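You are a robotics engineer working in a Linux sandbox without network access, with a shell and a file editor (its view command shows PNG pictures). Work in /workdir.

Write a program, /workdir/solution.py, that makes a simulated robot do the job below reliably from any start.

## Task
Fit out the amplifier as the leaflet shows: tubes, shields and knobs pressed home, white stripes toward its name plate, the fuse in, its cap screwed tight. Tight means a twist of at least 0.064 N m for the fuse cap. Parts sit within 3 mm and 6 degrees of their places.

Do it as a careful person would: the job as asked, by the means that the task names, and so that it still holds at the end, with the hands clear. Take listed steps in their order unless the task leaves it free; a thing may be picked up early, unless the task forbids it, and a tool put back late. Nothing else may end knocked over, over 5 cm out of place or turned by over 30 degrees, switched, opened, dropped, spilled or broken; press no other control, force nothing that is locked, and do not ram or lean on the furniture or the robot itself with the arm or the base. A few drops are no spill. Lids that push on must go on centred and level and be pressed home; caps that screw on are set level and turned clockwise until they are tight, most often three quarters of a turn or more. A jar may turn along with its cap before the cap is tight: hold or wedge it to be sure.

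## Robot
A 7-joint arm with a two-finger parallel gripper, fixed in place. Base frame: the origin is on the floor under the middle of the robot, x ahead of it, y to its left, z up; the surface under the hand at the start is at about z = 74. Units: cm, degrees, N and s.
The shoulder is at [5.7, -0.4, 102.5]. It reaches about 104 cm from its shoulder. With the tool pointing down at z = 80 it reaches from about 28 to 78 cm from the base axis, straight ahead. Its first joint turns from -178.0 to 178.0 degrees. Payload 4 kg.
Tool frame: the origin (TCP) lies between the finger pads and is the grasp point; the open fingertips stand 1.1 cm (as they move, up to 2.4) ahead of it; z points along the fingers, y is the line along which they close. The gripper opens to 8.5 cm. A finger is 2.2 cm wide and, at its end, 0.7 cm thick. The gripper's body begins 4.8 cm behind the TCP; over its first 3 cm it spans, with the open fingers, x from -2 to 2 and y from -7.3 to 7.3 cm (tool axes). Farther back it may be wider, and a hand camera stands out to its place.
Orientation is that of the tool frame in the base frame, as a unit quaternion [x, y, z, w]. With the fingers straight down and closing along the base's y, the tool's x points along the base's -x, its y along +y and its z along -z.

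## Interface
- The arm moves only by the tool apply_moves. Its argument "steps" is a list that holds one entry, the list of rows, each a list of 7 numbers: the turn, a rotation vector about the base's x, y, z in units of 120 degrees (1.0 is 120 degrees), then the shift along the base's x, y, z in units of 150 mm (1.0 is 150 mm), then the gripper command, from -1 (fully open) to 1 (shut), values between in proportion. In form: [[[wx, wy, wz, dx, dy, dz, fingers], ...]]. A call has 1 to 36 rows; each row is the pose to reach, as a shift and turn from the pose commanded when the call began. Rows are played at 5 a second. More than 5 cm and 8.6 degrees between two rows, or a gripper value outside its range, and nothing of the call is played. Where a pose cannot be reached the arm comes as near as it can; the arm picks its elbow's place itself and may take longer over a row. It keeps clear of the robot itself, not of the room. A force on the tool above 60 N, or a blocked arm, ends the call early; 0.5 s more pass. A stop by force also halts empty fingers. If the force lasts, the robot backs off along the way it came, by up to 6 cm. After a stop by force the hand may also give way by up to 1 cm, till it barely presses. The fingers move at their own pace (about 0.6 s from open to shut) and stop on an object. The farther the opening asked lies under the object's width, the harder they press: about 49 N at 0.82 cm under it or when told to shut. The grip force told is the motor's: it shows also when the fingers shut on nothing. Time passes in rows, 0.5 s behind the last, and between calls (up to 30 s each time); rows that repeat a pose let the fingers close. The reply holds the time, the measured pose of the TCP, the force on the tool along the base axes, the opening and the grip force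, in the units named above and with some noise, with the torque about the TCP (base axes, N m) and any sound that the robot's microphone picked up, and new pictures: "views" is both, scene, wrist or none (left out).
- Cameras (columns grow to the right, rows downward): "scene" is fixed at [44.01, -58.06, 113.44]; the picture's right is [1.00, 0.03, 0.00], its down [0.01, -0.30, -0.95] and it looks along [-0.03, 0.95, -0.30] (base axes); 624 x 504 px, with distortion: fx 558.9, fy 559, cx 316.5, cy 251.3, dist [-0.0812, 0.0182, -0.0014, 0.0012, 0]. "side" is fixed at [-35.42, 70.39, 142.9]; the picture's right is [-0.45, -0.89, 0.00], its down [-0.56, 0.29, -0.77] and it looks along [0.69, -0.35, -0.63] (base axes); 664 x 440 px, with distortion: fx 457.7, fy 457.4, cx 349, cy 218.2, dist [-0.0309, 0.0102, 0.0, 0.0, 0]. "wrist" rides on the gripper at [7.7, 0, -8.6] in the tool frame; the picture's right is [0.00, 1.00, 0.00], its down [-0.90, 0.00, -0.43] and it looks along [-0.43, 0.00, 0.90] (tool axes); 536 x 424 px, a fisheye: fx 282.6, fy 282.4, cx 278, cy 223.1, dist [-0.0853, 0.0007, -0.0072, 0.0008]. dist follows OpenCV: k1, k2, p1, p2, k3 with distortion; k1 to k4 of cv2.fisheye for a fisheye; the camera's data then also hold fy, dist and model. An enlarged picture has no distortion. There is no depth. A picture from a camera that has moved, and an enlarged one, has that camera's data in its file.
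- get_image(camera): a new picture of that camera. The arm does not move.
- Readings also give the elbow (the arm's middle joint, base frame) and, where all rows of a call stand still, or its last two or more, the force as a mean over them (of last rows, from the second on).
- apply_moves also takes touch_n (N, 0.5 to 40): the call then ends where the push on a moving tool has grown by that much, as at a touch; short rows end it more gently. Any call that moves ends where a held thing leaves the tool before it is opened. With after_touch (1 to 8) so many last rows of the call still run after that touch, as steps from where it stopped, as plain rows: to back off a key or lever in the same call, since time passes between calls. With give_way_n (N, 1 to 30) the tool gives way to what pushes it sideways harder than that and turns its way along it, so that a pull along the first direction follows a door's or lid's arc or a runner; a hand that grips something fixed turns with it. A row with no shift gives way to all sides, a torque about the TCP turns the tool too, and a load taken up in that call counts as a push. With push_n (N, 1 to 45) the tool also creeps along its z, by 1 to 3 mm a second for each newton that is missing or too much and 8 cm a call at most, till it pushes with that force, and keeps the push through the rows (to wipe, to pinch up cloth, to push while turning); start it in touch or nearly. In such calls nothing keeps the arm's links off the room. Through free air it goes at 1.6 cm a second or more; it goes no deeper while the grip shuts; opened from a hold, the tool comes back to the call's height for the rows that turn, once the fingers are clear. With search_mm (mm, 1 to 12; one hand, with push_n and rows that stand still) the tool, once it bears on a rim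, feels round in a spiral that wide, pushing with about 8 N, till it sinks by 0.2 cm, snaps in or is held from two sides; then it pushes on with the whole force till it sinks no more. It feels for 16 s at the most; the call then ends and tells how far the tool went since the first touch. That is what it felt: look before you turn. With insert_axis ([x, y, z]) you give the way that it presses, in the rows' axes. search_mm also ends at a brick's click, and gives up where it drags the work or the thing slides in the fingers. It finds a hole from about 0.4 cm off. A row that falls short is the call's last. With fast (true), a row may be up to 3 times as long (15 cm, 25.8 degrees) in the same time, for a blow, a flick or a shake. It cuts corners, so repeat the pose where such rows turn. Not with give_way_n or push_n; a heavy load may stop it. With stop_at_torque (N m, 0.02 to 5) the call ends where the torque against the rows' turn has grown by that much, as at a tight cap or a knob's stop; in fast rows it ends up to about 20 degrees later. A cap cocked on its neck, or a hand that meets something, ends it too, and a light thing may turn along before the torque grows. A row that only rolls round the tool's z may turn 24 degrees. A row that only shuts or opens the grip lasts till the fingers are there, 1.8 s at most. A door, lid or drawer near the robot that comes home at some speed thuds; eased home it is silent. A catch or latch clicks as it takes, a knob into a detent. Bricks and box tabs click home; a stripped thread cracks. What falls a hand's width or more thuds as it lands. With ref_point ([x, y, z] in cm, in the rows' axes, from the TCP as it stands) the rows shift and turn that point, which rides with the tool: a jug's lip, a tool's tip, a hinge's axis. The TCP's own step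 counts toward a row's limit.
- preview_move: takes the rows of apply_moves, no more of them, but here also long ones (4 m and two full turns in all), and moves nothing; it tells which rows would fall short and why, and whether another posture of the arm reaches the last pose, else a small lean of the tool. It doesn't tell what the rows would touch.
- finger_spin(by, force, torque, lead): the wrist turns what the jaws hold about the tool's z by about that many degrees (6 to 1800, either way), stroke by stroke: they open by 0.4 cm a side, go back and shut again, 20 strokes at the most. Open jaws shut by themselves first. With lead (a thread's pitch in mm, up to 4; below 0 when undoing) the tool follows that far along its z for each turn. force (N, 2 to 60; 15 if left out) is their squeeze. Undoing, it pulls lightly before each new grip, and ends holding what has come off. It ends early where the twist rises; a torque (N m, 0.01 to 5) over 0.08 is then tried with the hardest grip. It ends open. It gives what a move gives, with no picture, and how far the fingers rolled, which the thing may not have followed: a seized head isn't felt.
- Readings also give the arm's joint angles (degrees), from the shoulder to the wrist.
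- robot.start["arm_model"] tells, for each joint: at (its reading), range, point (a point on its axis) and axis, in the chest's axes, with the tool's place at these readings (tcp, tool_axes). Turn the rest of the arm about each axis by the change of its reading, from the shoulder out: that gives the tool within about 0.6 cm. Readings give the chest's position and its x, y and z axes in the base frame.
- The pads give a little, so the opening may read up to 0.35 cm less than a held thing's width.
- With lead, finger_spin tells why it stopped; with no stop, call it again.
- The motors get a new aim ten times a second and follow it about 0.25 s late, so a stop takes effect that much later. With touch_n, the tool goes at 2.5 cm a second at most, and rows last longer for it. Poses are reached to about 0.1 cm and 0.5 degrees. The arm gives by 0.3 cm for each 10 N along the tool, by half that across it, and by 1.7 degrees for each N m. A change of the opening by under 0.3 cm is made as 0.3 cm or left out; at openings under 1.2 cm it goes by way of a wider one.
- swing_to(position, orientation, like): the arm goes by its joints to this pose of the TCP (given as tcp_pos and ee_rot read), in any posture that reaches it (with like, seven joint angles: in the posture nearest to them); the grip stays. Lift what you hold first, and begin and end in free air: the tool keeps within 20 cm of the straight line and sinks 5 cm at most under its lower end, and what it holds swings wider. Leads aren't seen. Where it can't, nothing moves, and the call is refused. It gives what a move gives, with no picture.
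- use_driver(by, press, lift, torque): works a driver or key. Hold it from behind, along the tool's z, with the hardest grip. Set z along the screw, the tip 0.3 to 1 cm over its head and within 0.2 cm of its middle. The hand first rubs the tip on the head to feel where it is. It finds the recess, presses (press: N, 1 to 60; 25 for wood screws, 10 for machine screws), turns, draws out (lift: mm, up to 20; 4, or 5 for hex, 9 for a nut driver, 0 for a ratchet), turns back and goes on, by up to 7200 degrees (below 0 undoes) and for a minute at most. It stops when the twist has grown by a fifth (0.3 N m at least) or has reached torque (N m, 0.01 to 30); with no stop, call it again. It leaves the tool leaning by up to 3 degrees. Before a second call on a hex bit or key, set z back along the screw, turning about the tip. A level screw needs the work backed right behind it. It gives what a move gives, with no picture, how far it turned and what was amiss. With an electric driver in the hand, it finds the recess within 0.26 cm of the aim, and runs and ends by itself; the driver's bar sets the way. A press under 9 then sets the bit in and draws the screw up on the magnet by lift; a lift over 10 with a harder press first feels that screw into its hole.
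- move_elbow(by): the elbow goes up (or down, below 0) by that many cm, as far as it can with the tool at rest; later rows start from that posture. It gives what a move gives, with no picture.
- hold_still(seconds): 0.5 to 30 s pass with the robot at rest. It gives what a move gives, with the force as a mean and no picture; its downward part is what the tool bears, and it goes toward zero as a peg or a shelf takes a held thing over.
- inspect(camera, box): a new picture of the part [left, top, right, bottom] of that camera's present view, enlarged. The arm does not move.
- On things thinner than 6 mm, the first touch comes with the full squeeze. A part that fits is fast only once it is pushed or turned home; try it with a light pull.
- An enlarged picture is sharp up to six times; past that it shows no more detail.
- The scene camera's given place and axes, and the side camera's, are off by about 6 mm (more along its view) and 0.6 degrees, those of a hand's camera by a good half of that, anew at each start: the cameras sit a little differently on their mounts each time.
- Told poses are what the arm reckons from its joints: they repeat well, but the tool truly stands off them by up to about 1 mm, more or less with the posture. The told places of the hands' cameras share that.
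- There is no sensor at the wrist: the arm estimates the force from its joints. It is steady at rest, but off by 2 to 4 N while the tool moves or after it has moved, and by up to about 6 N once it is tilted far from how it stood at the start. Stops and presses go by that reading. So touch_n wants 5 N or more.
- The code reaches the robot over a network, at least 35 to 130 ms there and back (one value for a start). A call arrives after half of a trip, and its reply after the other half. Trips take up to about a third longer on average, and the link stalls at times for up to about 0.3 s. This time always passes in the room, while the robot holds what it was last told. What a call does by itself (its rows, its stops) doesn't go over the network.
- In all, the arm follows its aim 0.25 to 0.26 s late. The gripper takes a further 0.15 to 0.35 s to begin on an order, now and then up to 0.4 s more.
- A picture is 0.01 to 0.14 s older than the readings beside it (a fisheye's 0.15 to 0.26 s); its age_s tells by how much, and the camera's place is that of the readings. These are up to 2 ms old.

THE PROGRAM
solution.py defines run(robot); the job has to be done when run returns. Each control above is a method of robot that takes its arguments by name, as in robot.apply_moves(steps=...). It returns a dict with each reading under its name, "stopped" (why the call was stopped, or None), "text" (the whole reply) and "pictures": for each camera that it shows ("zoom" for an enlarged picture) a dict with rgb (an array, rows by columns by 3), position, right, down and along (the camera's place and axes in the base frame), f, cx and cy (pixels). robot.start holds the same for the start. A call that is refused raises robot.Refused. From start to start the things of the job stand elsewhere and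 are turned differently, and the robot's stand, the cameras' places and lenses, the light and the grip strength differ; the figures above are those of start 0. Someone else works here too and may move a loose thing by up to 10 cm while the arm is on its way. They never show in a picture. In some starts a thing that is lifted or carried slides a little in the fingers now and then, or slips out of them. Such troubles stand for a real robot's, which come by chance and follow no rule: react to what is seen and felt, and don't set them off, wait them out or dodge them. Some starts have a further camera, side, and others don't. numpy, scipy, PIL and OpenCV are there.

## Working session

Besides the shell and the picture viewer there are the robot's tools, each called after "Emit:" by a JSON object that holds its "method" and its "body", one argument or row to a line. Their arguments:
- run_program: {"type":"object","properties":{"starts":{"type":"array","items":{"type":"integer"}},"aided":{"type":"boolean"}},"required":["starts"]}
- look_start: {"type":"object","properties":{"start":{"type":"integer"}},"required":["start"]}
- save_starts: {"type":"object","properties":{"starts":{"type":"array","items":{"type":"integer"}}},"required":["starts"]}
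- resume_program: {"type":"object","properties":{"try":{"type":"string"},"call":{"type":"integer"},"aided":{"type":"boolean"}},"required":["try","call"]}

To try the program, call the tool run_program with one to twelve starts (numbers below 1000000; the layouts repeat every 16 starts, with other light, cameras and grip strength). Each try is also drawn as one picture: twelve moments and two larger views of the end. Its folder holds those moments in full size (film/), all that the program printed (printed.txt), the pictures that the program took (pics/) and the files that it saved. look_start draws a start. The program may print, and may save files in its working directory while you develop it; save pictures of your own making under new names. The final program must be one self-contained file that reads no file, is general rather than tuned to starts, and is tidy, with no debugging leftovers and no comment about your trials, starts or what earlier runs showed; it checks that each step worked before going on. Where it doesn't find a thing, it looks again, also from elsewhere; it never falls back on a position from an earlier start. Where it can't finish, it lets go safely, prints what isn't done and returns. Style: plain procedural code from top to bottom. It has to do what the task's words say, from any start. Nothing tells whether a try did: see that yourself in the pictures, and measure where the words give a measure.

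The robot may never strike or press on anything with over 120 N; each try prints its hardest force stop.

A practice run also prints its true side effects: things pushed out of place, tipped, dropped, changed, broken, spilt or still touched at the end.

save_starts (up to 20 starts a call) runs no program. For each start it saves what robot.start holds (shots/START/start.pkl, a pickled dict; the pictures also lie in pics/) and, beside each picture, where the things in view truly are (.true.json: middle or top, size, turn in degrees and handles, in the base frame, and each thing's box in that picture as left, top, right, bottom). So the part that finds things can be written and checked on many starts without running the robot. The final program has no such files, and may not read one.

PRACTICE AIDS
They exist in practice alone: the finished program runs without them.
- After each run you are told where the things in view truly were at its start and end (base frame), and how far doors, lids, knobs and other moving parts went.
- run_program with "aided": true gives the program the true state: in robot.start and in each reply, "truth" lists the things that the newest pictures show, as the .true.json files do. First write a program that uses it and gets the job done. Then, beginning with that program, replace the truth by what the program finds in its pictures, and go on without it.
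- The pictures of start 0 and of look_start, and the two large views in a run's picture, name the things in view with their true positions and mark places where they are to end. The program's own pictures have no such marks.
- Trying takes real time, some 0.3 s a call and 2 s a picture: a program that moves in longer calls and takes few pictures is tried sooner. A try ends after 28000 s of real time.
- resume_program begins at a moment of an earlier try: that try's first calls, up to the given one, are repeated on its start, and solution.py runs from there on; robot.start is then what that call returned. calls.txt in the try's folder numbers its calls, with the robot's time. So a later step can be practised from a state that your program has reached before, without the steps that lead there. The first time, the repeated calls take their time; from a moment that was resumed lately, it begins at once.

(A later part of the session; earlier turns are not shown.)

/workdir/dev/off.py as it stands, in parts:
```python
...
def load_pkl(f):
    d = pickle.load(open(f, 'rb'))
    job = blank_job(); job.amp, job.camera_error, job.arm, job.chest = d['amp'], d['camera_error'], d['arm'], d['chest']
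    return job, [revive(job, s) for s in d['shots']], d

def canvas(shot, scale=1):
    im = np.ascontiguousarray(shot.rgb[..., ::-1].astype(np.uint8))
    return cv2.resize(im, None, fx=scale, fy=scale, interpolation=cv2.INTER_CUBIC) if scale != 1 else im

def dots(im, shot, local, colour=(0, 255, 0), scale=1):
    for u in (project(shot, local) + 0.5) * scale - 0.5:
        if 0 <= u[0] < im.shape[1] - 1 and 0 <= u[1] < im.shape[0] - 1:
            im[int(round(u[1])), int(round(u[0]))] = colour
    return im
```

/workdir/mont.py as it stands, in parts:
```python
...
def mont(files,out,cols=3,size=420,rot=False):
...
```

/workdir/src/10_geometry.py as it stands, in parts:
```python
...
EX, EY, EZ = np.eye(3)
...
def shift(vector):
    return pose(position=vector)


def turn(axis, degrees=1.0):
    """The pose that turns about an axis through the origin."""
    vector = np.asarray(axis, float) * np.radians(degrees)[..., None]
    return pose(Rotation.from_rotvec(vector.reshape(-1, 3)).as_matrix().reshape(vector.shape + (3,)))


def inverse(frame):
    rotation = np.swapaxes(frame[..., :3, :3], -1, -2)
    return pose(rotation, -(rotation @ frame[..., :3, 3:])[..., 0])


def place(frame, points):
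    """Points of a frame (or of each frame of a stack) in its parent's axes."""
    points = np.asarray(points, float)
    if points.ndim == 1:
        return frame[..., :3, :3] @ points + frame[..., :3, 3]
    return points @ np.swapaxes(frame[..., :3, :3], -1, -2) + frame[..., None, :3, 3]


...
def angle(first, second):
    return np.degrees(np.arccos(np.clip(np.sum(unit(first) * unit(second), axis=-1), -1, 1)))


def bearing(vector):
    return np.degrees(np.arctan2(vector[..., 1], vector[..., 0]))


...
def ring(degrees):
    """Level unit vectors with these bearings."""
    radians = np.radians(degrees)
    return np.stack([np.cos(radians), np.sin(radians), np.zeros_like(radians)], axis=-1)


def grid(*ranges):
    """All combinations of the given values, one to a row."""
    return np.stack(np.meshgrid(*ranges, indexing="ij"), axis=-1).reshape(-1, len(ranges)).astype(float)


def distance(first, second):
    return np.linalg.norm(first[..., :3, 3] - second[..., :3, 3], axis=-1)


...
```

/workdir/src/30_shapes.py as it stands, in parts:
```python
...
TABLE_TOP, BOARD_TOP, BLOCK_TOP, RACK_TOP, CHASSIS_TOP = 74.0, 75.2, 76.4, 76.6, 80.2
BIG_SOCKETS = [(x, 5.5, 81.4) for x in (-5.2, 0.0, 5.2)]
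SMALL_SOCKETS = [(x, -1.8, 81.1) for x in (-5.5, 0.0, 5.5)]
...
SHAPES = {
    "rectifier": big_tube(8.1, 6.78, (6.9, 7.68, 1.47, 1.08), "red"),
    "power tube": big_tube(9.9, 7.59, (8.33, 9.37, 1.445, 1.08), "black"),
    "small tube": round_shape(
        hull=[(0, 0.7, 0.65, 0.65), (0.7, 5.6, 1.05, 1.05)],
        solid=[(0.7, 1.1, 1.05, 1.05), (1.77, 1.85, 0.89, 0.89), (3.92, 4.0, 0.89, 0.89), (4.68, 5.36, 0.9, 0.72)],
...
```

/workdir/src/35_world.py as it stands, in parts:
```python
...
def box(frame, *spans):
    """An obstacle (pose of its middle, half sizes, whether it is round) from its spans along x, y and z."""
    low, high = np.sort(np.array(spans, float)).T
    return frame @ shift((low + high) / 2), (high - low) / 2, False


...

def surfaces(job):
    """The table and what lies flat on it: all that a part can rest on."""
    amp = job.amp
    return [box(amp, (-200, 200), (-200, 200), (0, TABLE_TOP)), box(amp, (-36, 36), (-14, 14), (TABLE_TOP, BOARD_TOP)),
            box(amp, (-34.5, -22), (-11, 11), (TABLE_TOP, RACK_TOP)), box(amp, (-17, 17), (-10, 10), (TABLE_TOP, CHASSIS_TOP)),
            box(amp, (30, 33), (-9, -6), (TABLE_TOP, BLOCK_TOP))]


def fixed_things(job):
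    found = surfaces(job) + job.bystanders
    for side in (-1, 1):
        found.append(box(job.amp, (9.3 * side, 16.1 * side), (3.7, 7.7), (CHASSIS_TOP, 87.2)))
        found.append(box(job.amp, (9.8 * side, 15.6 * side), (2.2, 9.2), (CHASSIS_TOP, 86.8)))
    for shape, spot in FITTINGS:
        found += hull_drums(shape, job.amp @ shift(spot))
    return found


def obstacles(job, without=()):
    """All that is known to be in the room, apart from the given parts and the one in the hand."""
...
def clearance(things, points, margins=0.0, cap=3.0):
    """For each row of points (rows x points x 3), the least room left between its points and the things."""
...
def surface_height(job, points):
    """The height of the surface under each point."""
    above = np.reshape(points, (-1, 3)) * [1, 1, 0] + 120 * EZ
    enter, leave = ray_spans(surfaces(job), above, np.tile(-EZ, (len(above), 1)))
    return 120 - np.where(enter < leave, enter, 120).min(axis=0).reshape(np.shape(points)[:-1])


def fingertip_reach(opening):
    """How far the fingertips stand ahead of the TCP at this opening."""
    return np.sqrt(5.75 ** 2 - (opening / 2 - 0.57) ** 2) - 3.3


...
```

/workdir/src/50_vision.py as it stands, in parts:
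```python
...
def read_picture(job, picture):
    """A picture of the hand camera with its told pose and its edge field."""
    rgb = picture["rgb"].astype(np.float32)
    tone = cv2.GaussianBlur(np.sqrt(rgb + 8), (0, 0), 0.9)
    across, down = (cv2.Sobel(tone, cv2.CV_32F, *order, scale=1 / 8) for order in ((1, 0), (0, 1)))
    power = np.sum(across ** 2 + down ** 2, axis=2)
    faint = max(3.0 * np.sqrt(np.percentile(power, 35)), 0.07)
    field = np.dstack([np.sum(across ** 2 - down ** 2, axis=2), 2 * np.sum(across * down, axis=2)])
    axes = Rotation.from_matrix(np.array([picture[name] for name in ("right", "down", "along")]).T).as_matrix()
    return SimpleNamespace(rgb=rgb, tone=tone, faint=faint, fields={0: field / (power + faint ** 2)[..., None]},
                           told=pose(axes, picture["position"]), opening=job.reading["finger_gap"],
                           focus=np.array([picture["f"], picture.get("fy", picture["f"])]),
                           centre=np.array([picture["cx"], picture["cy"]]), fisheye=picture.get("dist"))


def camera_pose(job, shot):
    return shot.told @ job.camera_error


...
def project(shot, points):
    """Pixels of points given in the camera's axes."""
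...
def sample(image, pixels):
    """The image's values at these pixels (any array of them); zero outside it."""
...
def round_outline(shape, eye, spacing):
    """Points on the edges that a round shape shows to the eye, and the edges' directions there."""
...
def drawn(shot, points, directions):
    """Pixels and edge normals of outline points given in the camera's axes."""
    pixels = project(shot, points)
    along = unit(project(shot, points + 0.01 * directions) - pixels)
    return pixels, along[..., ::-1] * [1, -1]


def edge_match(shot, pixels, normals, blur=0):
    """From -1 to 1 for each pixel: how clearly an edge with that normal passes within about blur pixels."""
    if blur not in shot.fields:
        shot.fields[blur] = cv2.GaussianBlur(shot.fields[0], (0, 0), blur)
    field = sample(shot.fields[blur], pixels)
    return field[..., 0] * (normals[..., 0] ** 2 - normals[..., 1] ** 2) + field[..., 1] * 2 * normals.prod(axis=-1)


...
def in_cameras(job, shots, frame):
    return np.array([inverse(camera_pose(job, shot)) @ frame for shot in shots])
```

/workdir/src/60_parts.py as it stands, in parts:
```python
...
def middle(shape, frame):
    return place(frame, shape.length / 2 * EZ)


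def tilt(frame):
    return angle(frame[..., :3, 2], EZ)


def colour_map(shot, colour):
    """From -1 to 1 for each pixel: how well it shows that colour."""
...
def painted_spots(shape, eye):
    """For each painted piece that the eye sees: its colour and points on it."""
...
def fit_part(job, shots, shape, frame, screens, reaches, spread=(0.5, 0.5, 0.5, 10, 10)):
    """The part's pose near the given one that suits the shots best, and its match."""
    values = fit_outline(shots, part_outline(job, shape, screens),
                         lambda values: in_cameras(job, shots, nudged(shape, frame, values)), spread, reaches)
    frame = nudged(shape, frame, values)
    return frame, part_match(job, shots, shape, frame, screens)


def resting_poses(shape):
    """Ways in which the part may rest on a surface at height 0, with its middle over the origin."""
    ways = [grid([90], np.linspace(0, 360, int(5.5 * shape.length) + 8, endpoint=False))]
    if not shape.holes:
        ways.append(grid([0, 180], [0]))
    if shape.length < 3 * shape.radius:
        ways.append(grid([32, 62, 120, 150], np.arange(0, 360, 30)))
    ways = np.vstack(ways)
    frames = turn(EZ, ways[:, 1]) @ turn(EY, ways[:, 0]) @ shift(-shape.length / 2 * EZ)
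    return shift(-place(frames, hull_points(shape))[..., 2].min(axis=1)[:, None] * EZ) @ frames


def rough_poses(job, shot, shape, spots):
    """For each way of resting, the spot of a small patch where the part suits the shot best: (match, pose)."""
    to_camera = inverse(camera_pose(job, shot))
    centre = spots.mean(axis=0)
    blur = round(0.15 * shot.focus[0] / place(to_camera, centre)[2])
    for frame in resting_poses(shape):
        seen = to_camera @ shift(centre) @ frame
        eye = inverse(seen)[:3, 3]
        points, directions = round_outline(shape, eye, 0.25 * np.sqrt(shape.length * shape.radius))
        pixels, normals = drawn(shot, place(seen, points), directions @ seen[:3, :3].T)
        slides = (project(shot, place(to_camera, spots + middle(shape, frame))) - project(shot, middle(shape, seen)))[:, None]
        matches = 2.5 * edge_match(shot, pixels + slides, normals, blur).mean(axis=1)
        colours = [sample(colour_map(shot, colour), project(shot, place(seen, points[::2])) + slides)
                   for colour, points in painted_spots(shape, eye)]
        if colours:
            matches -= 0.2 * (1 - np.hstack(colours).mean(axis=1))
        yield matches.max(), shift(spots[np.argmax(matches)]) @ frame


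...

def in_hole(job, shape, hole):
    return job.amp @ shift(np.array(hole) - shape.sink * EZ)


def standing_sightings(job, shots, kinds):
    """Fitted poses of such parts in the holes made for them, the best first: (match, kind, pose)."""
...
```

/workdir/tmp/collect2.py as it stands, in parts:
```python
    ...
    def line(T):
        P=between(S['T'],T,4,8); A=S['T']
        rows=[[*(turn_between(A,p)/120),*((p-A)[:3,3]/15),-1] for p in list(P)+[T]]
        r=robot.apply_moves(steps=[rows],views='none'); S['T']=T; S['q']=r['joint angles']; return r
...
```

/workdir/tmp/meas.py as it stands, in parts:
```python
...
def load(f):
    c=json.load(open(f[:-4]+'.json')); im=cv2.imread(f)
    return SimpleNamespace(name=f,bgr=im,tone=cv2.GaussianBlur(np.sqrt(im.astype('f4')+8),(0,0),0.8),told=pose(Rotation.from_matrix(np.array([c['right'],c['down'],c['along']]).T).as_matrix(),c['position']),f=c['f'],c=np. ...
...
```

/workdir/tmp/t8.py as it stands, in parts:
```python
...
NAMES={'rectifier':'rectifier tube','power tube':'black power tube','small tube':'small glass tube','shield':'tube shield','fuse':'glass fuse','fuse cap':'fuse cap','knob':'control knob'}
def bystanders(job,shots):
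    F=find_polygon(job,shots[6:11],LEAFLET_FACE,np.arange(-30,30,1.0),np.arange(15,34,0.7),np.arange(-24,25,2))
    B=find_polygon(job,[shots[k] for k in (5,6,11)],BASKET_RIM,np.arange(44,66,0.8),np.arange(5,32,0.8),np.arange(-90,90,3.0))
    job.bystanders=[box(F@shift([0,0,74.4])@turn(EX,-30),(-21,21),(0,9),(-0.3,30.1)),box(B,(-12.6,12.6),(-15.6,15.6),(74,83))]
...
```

```bash
cd /workdir && python3 - <<'EOF'
p='src/60_parts.py'; s=open(p).read()
a=s.index('def rough_poses'); b=s.index('def in_hole')
s=s[:a]+'''def rough_poses(job, shots, shape, spots):
    """For each way of resting, the spot of a small patch where the part suits the shots best: (match, pose)."""
    centre = spots.mean(axis=0)
    for frame in resting_poses(shape):
        matches = 0
        for shot in shots:
            to_camera = inverse(camera_pose(job, shot))
            seen = to_camera @ shift(centre) @ frame
            eye = inverse(seen)[:3, 3]
            points, directions = round_outline(shape, eye, 0.22 * np.sqrt(shape.length * shape.radius))
            pixels, normals = drawn(shot, place(seen, points), directions @ seen[:3, :3].T)
            slides = project(shot, place(to_camera, spots + middle(shape, frame))) - project(shot, middle(shape, seen))
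            blur = round(0.15 * shot.focus[0] / place(to_camera, centre)[2])
            matches = matches + 3 * edge_match(shot, pixels + slides[:, None], normals, blur).mean(axis=1)
            colours = [sample(colour_map(shot, colour), project(shot, place(seen, points[::2])) + slides[:, None])
                       for colour, points in painted_spots(shape, eye)]
            matches -= 0.2 * (1 - np.hstack(colours).mean(axis=1)) if colours else 0
        yield matches.max(), shift(spots[np.argmax(matches)]) @ frame


def overlap(shape, frame, things):
    """How deep the part's core reaches into the things."""
    axis = place(frame, np.outer(np.linspace(0.6, shape.length - 0.6, 9), EZ))
    return 0.5 * min(shape.radius, 1.0) - clearance(things, axis[None])[0]


def sightings(job, shots, kinds, point, span, without=()):
    """Fitted poses of such parts within span of the point, clear of all that is known: (match, kind, pose), best first."""
    things = obstacles(job, without)
    found = []
    for kind in sorted(set(kinds)):
        shape = SHAPES[kind]
        spots = np.pad(grid(*[np.arange(-6, 6.1, 0.25)] * 2), ((0, 0), (0, 1)))
        spots = point + spots[np.linalg.norm(spots, axis=1) < span + 0.3 * shape.length]
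        spots[:, 2] = surface_height(job, spots)
        spots = spots[clearance(things, (spots + EZ)[:, None]) > 0.4]
        tried = []
        for _, frame in sorted(rough_poses(job, shots, shape, spots), key=lambda guess: -guess[0]) if len(spots) else ():
            if len(tried) < 5 and all(angle(frame[:3, 2], other[:3, 2]) > 25 or distance(frame, other) > 2 for other in tried):
                tried.append(frame)
                frame, match = fit_part(job, shots, shape, frame, things, [0.5, 0.4, 0.3, 0.2, 0.12, 0.08])
                if overlap(shape, frame, things) < 0:
                    found.append((match, kind, frame))
    return sorted(found, key=lambda sighting: -sighting[0])


'''+s[b:]
open(p,'w').write(s)
EOF
cat > tmp/t9.py <<'EOF'
__name__='x'; exec(open('/workdir/tmp/t8.py').read())
KIND={v:k for k,v in NAMES.items()}
res={}
rng=np.random.default_rng(0)
for i in map(int,sys.argv[1:]):
    job,shots,d=load_pkl(f'/workdir/runs/010_start{i}/survey.pkl')
    bystanders(job,shots)
    for m,k,f in standing_sightings(job,shots[:10],['rectifier','power tube','small tube','fuse']):
        if m>0.35: job.parts.append(SimpleNamespace(kind=k,shape=SHAPES[k],pose=f))
    for j in range(0,len(d['names']),2):
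        t=d['truth'][d['names'][j]]; kind=KIND[t['name']]
        if t['tilt']==0 and kind in('power tube','fuse'): continue
        t0=time.time(); pair=shots[12+j:14+j]
        S=sightings(job,pair,['rectifier','power tube','shield','fuse cap','knob'],np.array(t['centre'])+rng.uniform(-.7,.7,3),1.8)
        m,k,f=S[0]; e=np.linalg.norm(middle(SHAPES[k],f)-t['centre'])
        riv=[(round(float(m2),2),k2,int(angle(f[:3,2],f2[:3,2]))) for m2,k2,f2 in S if k2!=k or angle(f[:3,2],f2[:3,2])>15][:2]
        print(i,'+' if k==kind and e<.3 and abs(tilt(f)-t['tilt'])<4 else '-',kind,k if k!=kind else '',f"m={m:.2f} e={e:.2f} tilt {tilt(f):.0f}/{t['tilt']} yaw {(bearing(f[:3,2])-t['yaw'])%180-90:.0f}",riv,round(time.time()-t0,1))
        res[i,j]=(k,f,m)
pickle.dump(res,open(f'/workdir/tmp/fits_{sys.argv[1]}.pkl','wb'))
EOF
export OMP_NUM_THREADS=1; python3 tmp/t9.py 4 10 5 > tmp/o1.txt & python3 tmp/t9.py 13 15 7 > tmp/o2.txt; wait; cat tmp/o1.txt tmp/o2.txt
```

```text
4 + fuse cap  m=0.67 e=0.11 tilt 90/90 yaw -8 [(0.53, 'fuse cap', 179), (0.35, 'knob', 86)] 2.2
4 + shield  m=0.62 e=0.13 tilt 90/90 yaw 42 [(0.24, 'power tube', 90), (0.24, 'shield', 178)] 2.2
4 + shield  m=0.67 e=0.16 tilt 90/90 yaw -13 [(0.52, 'shield', 179), (0.26, 'shield', 90)] 2.0
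4 - knob shield m=0.38 e=4.09 tilt 89/99 yaw -67 [(0.28, 'fuse cap', 90), (0.25, 'fuse cap', 89)] 2.2
4 + knob  m=0.67 e=0.10 tilt 0/0 yaw -51 [(0.41, 'shield', 89), (0.31, 'fuse cap', 86)] 2.1
4 + shield  m=0.71 e=0.12 tilt 90/90 yaw 0 [(0.58, 'shield', 179), (0.16, 'fuse cap', 4)] 2.0
4 + rectifier  m=0.58 e=0.05 tilt 90/90 yaw -0 [(0.44, 'fuse cap', 89), (0.41, 'fuse cap', 90)] 2.0
4 + power tube  m=0.57 e=0.13 tilt 89/90 yaw -0 [(0.54, 'fuse cap', 89), (0.54, 'fuse cap', 90)] 2.1
10 - shield power tube m=0.20 e=4.24 tilt 90/101 yaw -85 [(0.18, 'shield', 101), (0.17, 'fuse cap', 85)] 2.4
10 + shield  m=0.64 e=0.14 tilt 91/91 yaw 3 [(0.18, 'shield', 179), (0.06, 'shield', 24)] 2.2
10 + knob  m=0.66 e=0.11 tilt 0/0 yaw -89 [(0.26, 'knob', 15), (0.25, 'knob', 152)] 2.2
10 + fuse cap  m=0.63 e=0.05 tilt 89/90 yaw 0 [(0.61, 'fuse cap', 179), (0.31, 'shield', 86)] 2.3
10 + knob  m=0.69 e=0.06 tilt 2/0 yaw 25 [(0.36, 'knob', 27), (0.3, 'knob', 142)] 2.2
10 + shield  m=0.76 e=0.13 tilt 90/90 yaw 0 [(0.62, 'shield', 179), (0.34, 'shield', 49)] 2.2
10 + power tube  m=0.49 e=0.09 tilt 90/90 yaw 0 [(0.21, 'fuse cap', 87), (0.21, 'shield', 89)] 2.2
10 + rectifier  m=0.51 e=0.09 tilt 90/90 yaw -0 [(0.27, 'knob', 91), (0.23, 'knob', 108)] 2.2
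5 - knob  m=0.28 e=0.41 tilt 177/100 yaw 78 [(0.24, 'knob', 22), (0.22, 'knob', 146)] 2.6
5 + fuse cap  m=0.67 e=0.19 tilt 91/90 yaw 69 [(0.57, 'fuse cap', 178), (0.4, 'knob', 88)] 2.6
5 + knob  m=0.73 e=0.13 tilt 0/0 yaw 74 [(0.5, 'knob', 172), (0.48, 'knob', 152)] 2.4
5 - shield  m=0.30 e=1.43 tilt 91/90 yaw 81 [(0.25, 'shield', 90), (0.25, 'shield', 175)] 2.3
5 - shield  m=0.51 e=1.00 tilt 89/90 yaw -85 [(0.37, 'shield', 176), (0.22, 'shield', 90)] 2.3
5 - shield  m=0.28 e=3.62 tilt 89/90 yaw -21 [(0.25, 'shield', 159), (0.2, 'shield', 19)] 2.3
5 + power tube  m=0.61 e=0.10 tilt 89/90 yaw -0 [(0.46, 'fuse cap', 88), (0.46, 'fuse cap', 91)] 2.2
5 + rectifier  m=0.47 e=0.13 tilt 90/90 yaw 0 [(0.3, 'fuse cap', 175), (0.29, 'fuse cap', 4)] 2.2
13 - fuse cap  m=0.59 e=0.25 tilt 86/90 yaw -4 [(0.55, 'fuse cap', 179), (0.35, 'knob', 96)] 2.4
13 + knob  m=0.62 e=0.15 tilt 2/0 yaw 83 [(0.41, 'knob', 24), (0.1, 'fuse cap', 121)] 2.2
13 + shield  m=0.78 e=0.15 tilt 90/90 yaw -0 [(0.63, 'shield', 179), (0.22, 'shield', 92)] 2.0
13 - shield  m=0.34 e=0.37 tilt 91/91 yaw 4 [(0.3, 'fuse cap', 96), (0.18, 'fuse cap', 83)] 2.1
13 + knob  m=0.69 e=0.11 tilt 32/33 yaw 78 [(0.29, 'knob', 55), (0.27, 'knob', 113)] 2.1
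13 + shield  m=0.69 e=0.12 tilt 90/90 yaw 0 [(0.39, 'shield', 179), (0.19, 'shield', 96)] 2.1
13 + power tube  m=0.65 e=0.15 tilt 90/90 yaw -0 [(0.4, 'fuse cap', 2), (0.33, 'fuse cap', 91)] 2.0
13 + rectifier  m=0.48 e=0.17 tilt 89/90 yaw 0 [(0.25, 'knob', 88), (0.25, 'fuse cap', 91)] 2.1
15 + fuse cap  m=0.72 e=0.11 tilt 179/180 yaw -64 [(0.35, 'shield', 93), (0.31, 'shield', 90)] 2.2
15 + knob  m=0.64 e=0.13 tilt 1/0 yaw 86 [(0.32, 'knob', 31), (0.25, 'knob', 153)] 2.2
15 + knob  m=0.53 e=0.19 tilt 0/0 yaw 82 [(0.21, 'knob', 54), (0.2, 'knob', 26)] 2.3
15 - shield knob m=0.36 e=2.54 tilt 88/108 yaw -59 [(0.17, 'power tube', 5), (0.15, 'knob', 111)] 2.1
15 + shield  m=0.63 e=0.18 tilt 90/90 yaw -0 [(0.47, 'shield', 178), (0.13, 'shield', 89)] 2.2
15 + shield  m=0.56 e=0.10 tilt 91/91 yaw -3 [(0.22, 'shield', 81), (0.05, 'shield', 93)] 2.1
15 - power tube  m=0.35 e=0.27 tilt 81/76 yaw 1 [(0.3, 'fuse cap', 90), (0.3, 'fuse cap', 89)] 2.0
15 + rectifier  m=0.53 e=0.12 tilt 90/90 yaw -0 [(0.24, 'knob', 92), (0.2, 'fuse cap', 147)] 2.1
7 + knob  m=0.82 e=0.11 tilt 2/0 yaw 45 [(0.49, 'knob', 21), (0.34, 'knob', 155)] 2.1
7 + knob  m=0.78 e=0.12 tilt 3/0 yaw 43 [(0.43, 'knob', 25), (0.28, 'fuse cap', 89)] 2.2
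7 + fuse cap  m=0.62 e=0.21 tilt 179/180 yaw 17 [(0.48, 'knob', 6), (0.38, 'knob', 150)] 2.2
7 - shield  m=0.31 e=3.00 tilt 92/90 yaw 11 [(0.29, 'shield', 89), (0.27, 'fuse cap', 149)] 2.3
7 + shield  m=0.66 e=0.18 tilt 90/90 yaw -6 [(0.46, 'shield', 179), (0.16, 'knob', 89)] 2.3
7 + shield  m=0.73 e=0.19 tilt 90/90 yaw -85 [(0.56, 'shield', 179), (0.2, 'fuse cap', 2)] 2.6
7 + rectifier  m=0.56 e=0.17 tilt 90/90 yaw -0 [(0.49, 'fuse cap', 179), (0.49, 'fuse cap', 0)] 2.6
7 + power tube  m=0.50 e=0.20 tilt 91/90 yaw 0 [(0.36, 'fuse cap', 179), (0.36, 'fuse cap', 89)] 2.3
```

```bash
cd /workdir && cat > tmp/t10.py <<'EOF'
__name__='x'; exec(open('/workdir/tmp/t8.py').read())
def overlay(job,s,k,f,scale=1):
    fr=in_cameras(job,[s],f)[0]; P,_=round_outline(SHAPES[k],inverse(fr)[:3,3],0.06)
    return dots(canvas(s,scale),s,place(fr,P),scale=scale)
if len(sys.argv)>1:
  res={}
  for f in glob.glob('/workdir/tmp/fits_*.pkl'): res.update(pickle.load(open(f,'rb')))
  ims=[]; last=None
  for (i,j),(k,f,m) in sorted(res.items()):
    if m<float(sys.argv[1]):
        if i!=last: job,shots,d=load_pkl(f'/workdir/runs/010_start{i}/survey.pkl'); last=i
        ims+=[overlay(job,s,k,f) for s in shots[12+j:14+j]]
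  mont(ims[:24],'/workdir/tmp/a.png',6,320,False)
EOF
python3 tmp/t10.py 0.4
```

```text
(no output)
```

View /workdir/tmp/a.png

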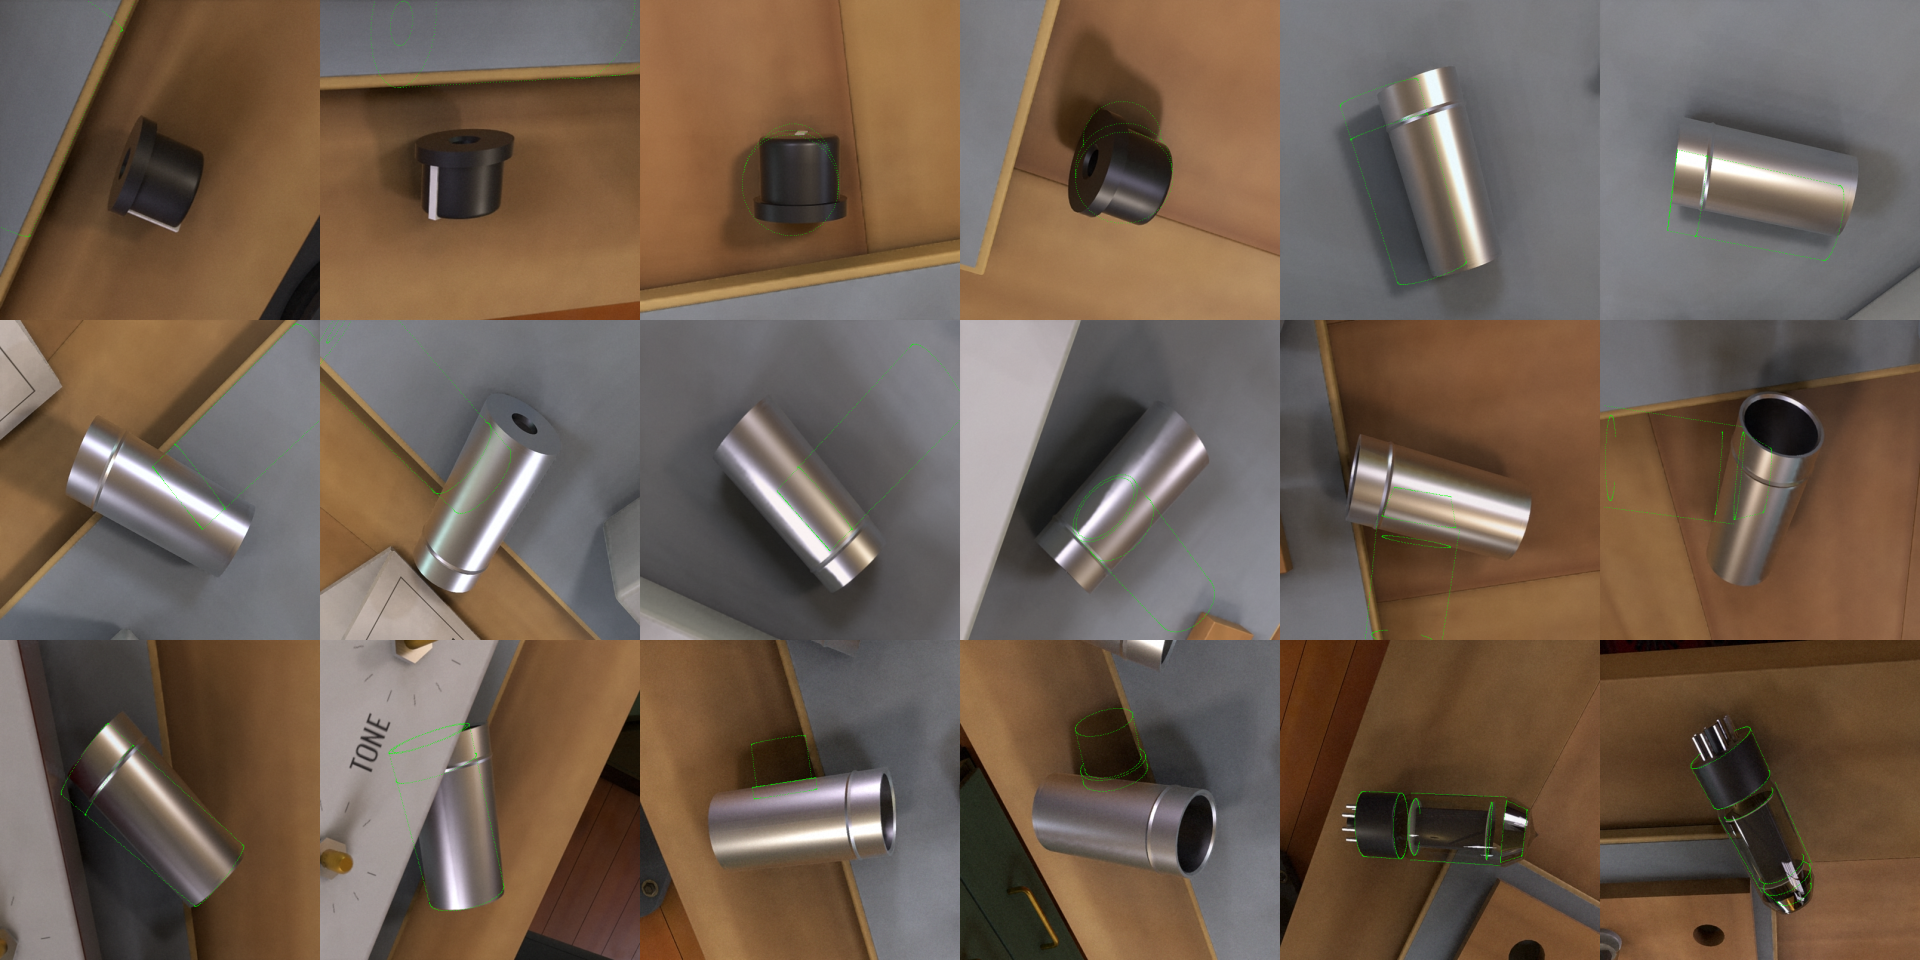

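```bash
cd /workdir && python3 - <<'EOF'
p='src/50_vision.py'; s=open(p).read()
s=s.replace('''    across, down = (cv2.Sobel(tone, cv2.CV_32F, *order, scale=1 / 8) for order in ((1, 0), (0, 1)))
''','''    detail = 1.5 * (tone - cv2.GaussianBlur(tone, (0, 0), 2.2))
    across, down = (cv2.Sobel(detail, cv2.CV_32F, *order, scale=1 / 8) for order in ((1, 0), (0, 1)))
''')
open(p,'w').write(s)
p='src/30_shapes.py'; s=open(p).read()
s=s.replace('''BIG_SOCKETS = [''','''SURFACES = [((-200, 200), (-200, 200), TABLE_TOP), ((-36, 36), (-14, 14), BOARD_TOP), ((30, 33), (-9, -6), BLOCK_TOP),
            ((-34.5, -22), (-11, 11), RACK_TOP), ((-17, 17), (-10, 10), CHASSIS_TOP)]
BIG_SOCKETS = [''',1)
open(p,'w').write(s)
p='src/35_world.py'; s=open(p).read()
a=s.index('def surfaces'); b=s.index('def fixed_things')
s=s[:a]+s[b:]
s=s.replace("found = surfaces(job) + job.bystanders","found = [box(job.amp, xs, ys, (0, top)) for xs, ys, top in SURFACES] + job.bystanders")
a=s.index('    above = np.reshape'); b=s.index('def fingertip_reach')
s=s[:a]+'''    x, y, _ = np.moveaxis(place(inverse(job.amp), points), -1, 0)
    height = np.zeros(x.shape)
    for (left, right), (front, back), top in SURFACES:
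        height[(x > left) & (x < right) & (y > front) & (y < back)] = top
    return height


'''+s[b:]
open(p,'w').write(s)
p='src/60_parts.py'; s=open(p).read()
a=s.index('def resting_poses'); b=s.index('def overlap')
s=s[:a]+'''def resting_turns(shape):
    """Ways in which the part may be turned where it rests, with its middle at the origin."""
    tilts = [30, 60, 90, 105, 125, 150] if shape.length < 3 * shape.radius else [76, 90, 104]
    ways = grid(tilts, np.linspace(0, 360, int(5 * shape.length) + 8, endpoint=False))
    ways = ways if shape.holes else np.vstack([ways, grid([0, 180], [0])])
    return turn(EZ, ways[:, 1]) @ turn(EY, ways[:, 0]) @ shift(-shape.length / 2 * EZ)


def rough_poses(job, shots, shape, spots):
    """For each way of resting, the spot of a small patch where the part suits the shots best: (match, pose)."""
    keel = np.array([[max(lower, upper), 0, height] for foot, head, lower, upper in shape.hull
                     for height in np.linspace(foot, head, int((head - foot) / 1.5) + 2)])
    views = [(shot, inverse(camera_pose(job, shot))) for shot in shots]
    for frame in resting_turns(shape):
        underside = spots[:, None] + place(frame, keel)
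        middles = spots + np.max(surface_height(job, underside) - underside[..., 2], axis=1)[:, None] * EZ
        centre = np.median(middles, axis=0)
        matches = 0
        for shot, to_camera in views:
            seen = to_camera @ shift(centre) @ frame
            eye = inverse(seen)[:3, 3]
            points, directions = round_outline(shape, eye, 0.22 * np.sqrt(shape.length * shape.radius))
            pixels, normals = drawn(shot, place(seen, points), directions @ seen[:3, :3].T)
            slides = (project(shot, place(to_camera, middles)) - project(shot, place(to_camera, centre)))[:, None]
            blur = round(0.15 * shot.focus[0] / place(to_camera, spots[0])[2])
            matches = matches + blur / 2 * edge_match(shot, pixels + slides, normals, blur).mean(axis=1)
            colours = [sample(colour_map(shot, colour), project(shot, place(seen, points[::2])) + slides)
                       for colour, points in painted_spots(shape, eye)]
            matches -= 0.2 * (1 - np.hstack(colours).mean(axis=1)) if colours else 0
        yield matches.max(), shift(middles[np.argmax(matches)]) @ frame


'''+s[b:]
open(p,'w').write(s)
EOF
sed -i "s/print(i,'+' if k==kind and e<.3 and abs(tilt(f)-t\['tilt'\])<4 else '-',kind/ok=k==kind and e<.3 and abs(tilt(f)-t['tilt'])<4\n        if not ok or m<0.5 or m-riv[0][0]<0.08: print(i,'+' if ok else '-',kind/" tmp/t9.py
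export OMP_NUM_THREADS=1; python3 tmp/t9.py 4 10 5 > tmp/o1.txt & python3 tmp/t9.py 13 15 7 > tmp/o2.txt; wait; cat tmp/o1.txt tmp/o2.txt; python3 tmp/t10.py 0.5
```

```text
4 + knob  m=0.43 e=0.16 tilt 99/99 yaw 29 [(0.25, 'shield', 83), (0.16, 'knob', 101)] 4.9
4 + rectifier  m=0.49 e=0.05 tilt 90/90 yaw -0 [(0.44, 'fuse cap', 90), (0.4, 'fuse cap', 89)] 4.1
4 - power tube fuse cap m=0.52 e=1.74 tilt 92/90 yaw 90 [(0.52, 'fuse cap', 179), (0.46, 'power tube', 89)] 4.1
10 + fuse cap  m=0.60 e=0.05 tilt 89/90 yaw 0 [(0.59, 'fuse cap', 179), (0.32, 'shield', 7)] 4.7
10 + power tube  m=0.46 e=0.09 tilt 90/90 yaw 0 [(0.44, 'fuse cap', 3), (0.28, 'fuse cap', 176)] 4.1
10 + rectifier  m=0.48 e=0.09 tilt 90/90 yaw -0 [(0.32, 'fuse cap', 10), (0.23, 'knob', 140)] 3.9
5 + fuse cap  m=0.66 e=0.19 tilt 91/90 yaw 69 [(0.59, 'fuse cap', 178), (0.31, 'fuse cap', 36)] 4.6
5 + shield  m=0.56 e=0.16 tilt 90/90 yaw 82 [(0.49, 'shield', 179), (0.26, 'shield', 166)] 4.5
5 + rectifier  m=0.40 e=0.13 tilt 90/90 yaw 0 [(0.33, 'fuse cap', 15), (0.3, 'fuse cap', 172)] 4.0
13 - fuse cap  m=0.47 e=0.25 tilt 85/90 yaw -4 [(0.44, 'fuse cap', 179), (0.24, 'knob', 96)] 4.9
13 + rectifier  m=0.42 e=0.17 tilt 89/90 yaw 0 [(0.34, 'fuse cap', 4), (0.3, 'fuse cap', 89)] 3.6
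15 - knob  m=0.35 e=0.22 tilt 4/0 yaw -53 [(0.18, 'knob', 59), (0.1, 'fuse cap', 132)] 4.5
15 + shield  m=0.49 e=0.10 tilt 91/91 yaw -3 [(0.34, 'shield', 179), (0.07, 'shield', 135)] 4.2
15 + power tube  m=0.37 e=0.16 tilt 75/76 yaw 1 [(0.18, 'knob', 86), (0.17, 'knob', 116)] 3.7
15 + rectifier  m=0.40 e=0.12 tilt 90/90 yaw -0 [(0.16, 'fuse cap', 113), (0.14, 'fuse cap', 88)] 3.9
7 - rectifier fuse cap m=0.51 e=1.28 tilt 86/90 yaw 1 [(0.5, 'fuse cap', 179), (0.49, 'rectifier', 4)] 4.0
7 + power tube  m=0.48 e=0.20 tilt 91/90 yaw 0 [(0.32, 'fuse cap', 176), (0.31, 'knob', 90)] 4.1
```

```bash
cd /workdir && export OMP_NUM_THREADS=1; python3 tmp/t9.py 6 8 9 > tmp/o1.txt & python3 tmp/t9.py 11 12 14 > tmp/o2.txt; wait; cat tmp/o1.txt tmp/o2.txt | grep -v ' + '
cat > tmp/t11.py <<'EOF'
__name__='x'; exec(open('/workdir/tmp/t8.py').read())
res={}
for f in glob.glob('/workdir/tmp/fits_*.pkl'): res.update(pickle.load(open(f,'rb')))
acc={}; last=None; sc=80
for (i,j),(k,f,m) in sorted(res.items()):
    if i!=last: job,shots,d=load_pkl(f'/workdir/runs/010_start{i}/survey.pkl'); last=i
    if d['names'][j][0]!=NAMES[k]: continue
    sh=SHAPES[k]; H,R=np.meshgrid(np.arange(-0.4,sh.length+0.4,1/sc),np.arange(0,2,1/sc))
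    for s in shots[12+j:14+j]:
        fr=in_cameras(job,[s],f)[0]; eye=inverse(fr)[:3,3]; mag=np.linalg.norm(s.fields[0],axis=2)
        a=acc.setdefault(k,[0,0,0,0])
        side=angle(eye-sh.length/2*EZ,EZ)
        if 60<side<120:
          for sg in(-1,1):
            e=ring(bearing(eye)+sg*np.degrees(np.arccos(sh.radius*.9/np.hypot(*eye[:2]))))
            a[0]=a[0]+sample(mag,project(s,place(fr,R[...,None]*e+H[...,None]*EZ))); a[1]+=1
        for az in range(-75,76,25):
            e=ring(bearing(eye)+az); P=place(fr,R[...,None]*e+H[...,None]*EZ)
            a[2]=a[2]+edge_match(s,*drawn(s,P,fr[:3,:3]@np.cross(EZ,e))); a[3]+=1
rows=[]
for k,a in acc.items():
    sh=SHAPES[k]; out=[]
    for im in (a[0]/max(a[1],1),a[2]/a[3]*1.4):
        im=cv2.cvtColor(np.clip(im*300,0,255).astype(np.uint8),cv2.COLOR_GRAY2BGR)
        for h,r in sh.rims: cv2.circle(im,(int(round((h+.4)*sc)),int(round(r*sc))),3,(0,0,255),1)
        for h in np.arange(0,sh.length+.4,0.5): cv2.line(im,(int((h+.4)*sc),0),(int((h+.4)*sc),8 if h%1==0 else 4),(0,255,255))
        for r in np.arange(0,2,.5): cv2.line(im,(0,int(r*sc)),(8,int(r*sc)),(0,255,255))
        out.append(np.pad(im,((0,4),(0,870-im.shape[1]),(0,0))))
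    rows.append(np.hstack(out)); print(k,a[1],a[3])
cv2.imwrite('/workdir/tmp/a.png',np.vstack(rows)); pickle.dump(acc,open('/workdir/tmp/acc.pkl','wb'))
EOF
python3 tmp/t11.py
```

```text
9 - rectifier fuse cap m=0.48 e=1.25 tilt 90/90 yaw 0 [(0.47, 'fuse cap', 179), (0.42, 'rectifier', 179)] 3.7
14 - knob  m=0.40 e=0.38 tilt 30/0 yaw -82 [(0.35, 'knob', 174), (0.19, 'fuse cap', 153)] 4.5
14 - rectifier fuse cap m=0.38 e=1.11 tilt 80/90 yaw -1 [(0.35, 'fuse cap', 90), (0.32, 'knob', 86)] 4.3
fuse cap 30 168
shield 130 518
knob 10 336
rectifier 32 126
power tube 38 154
```

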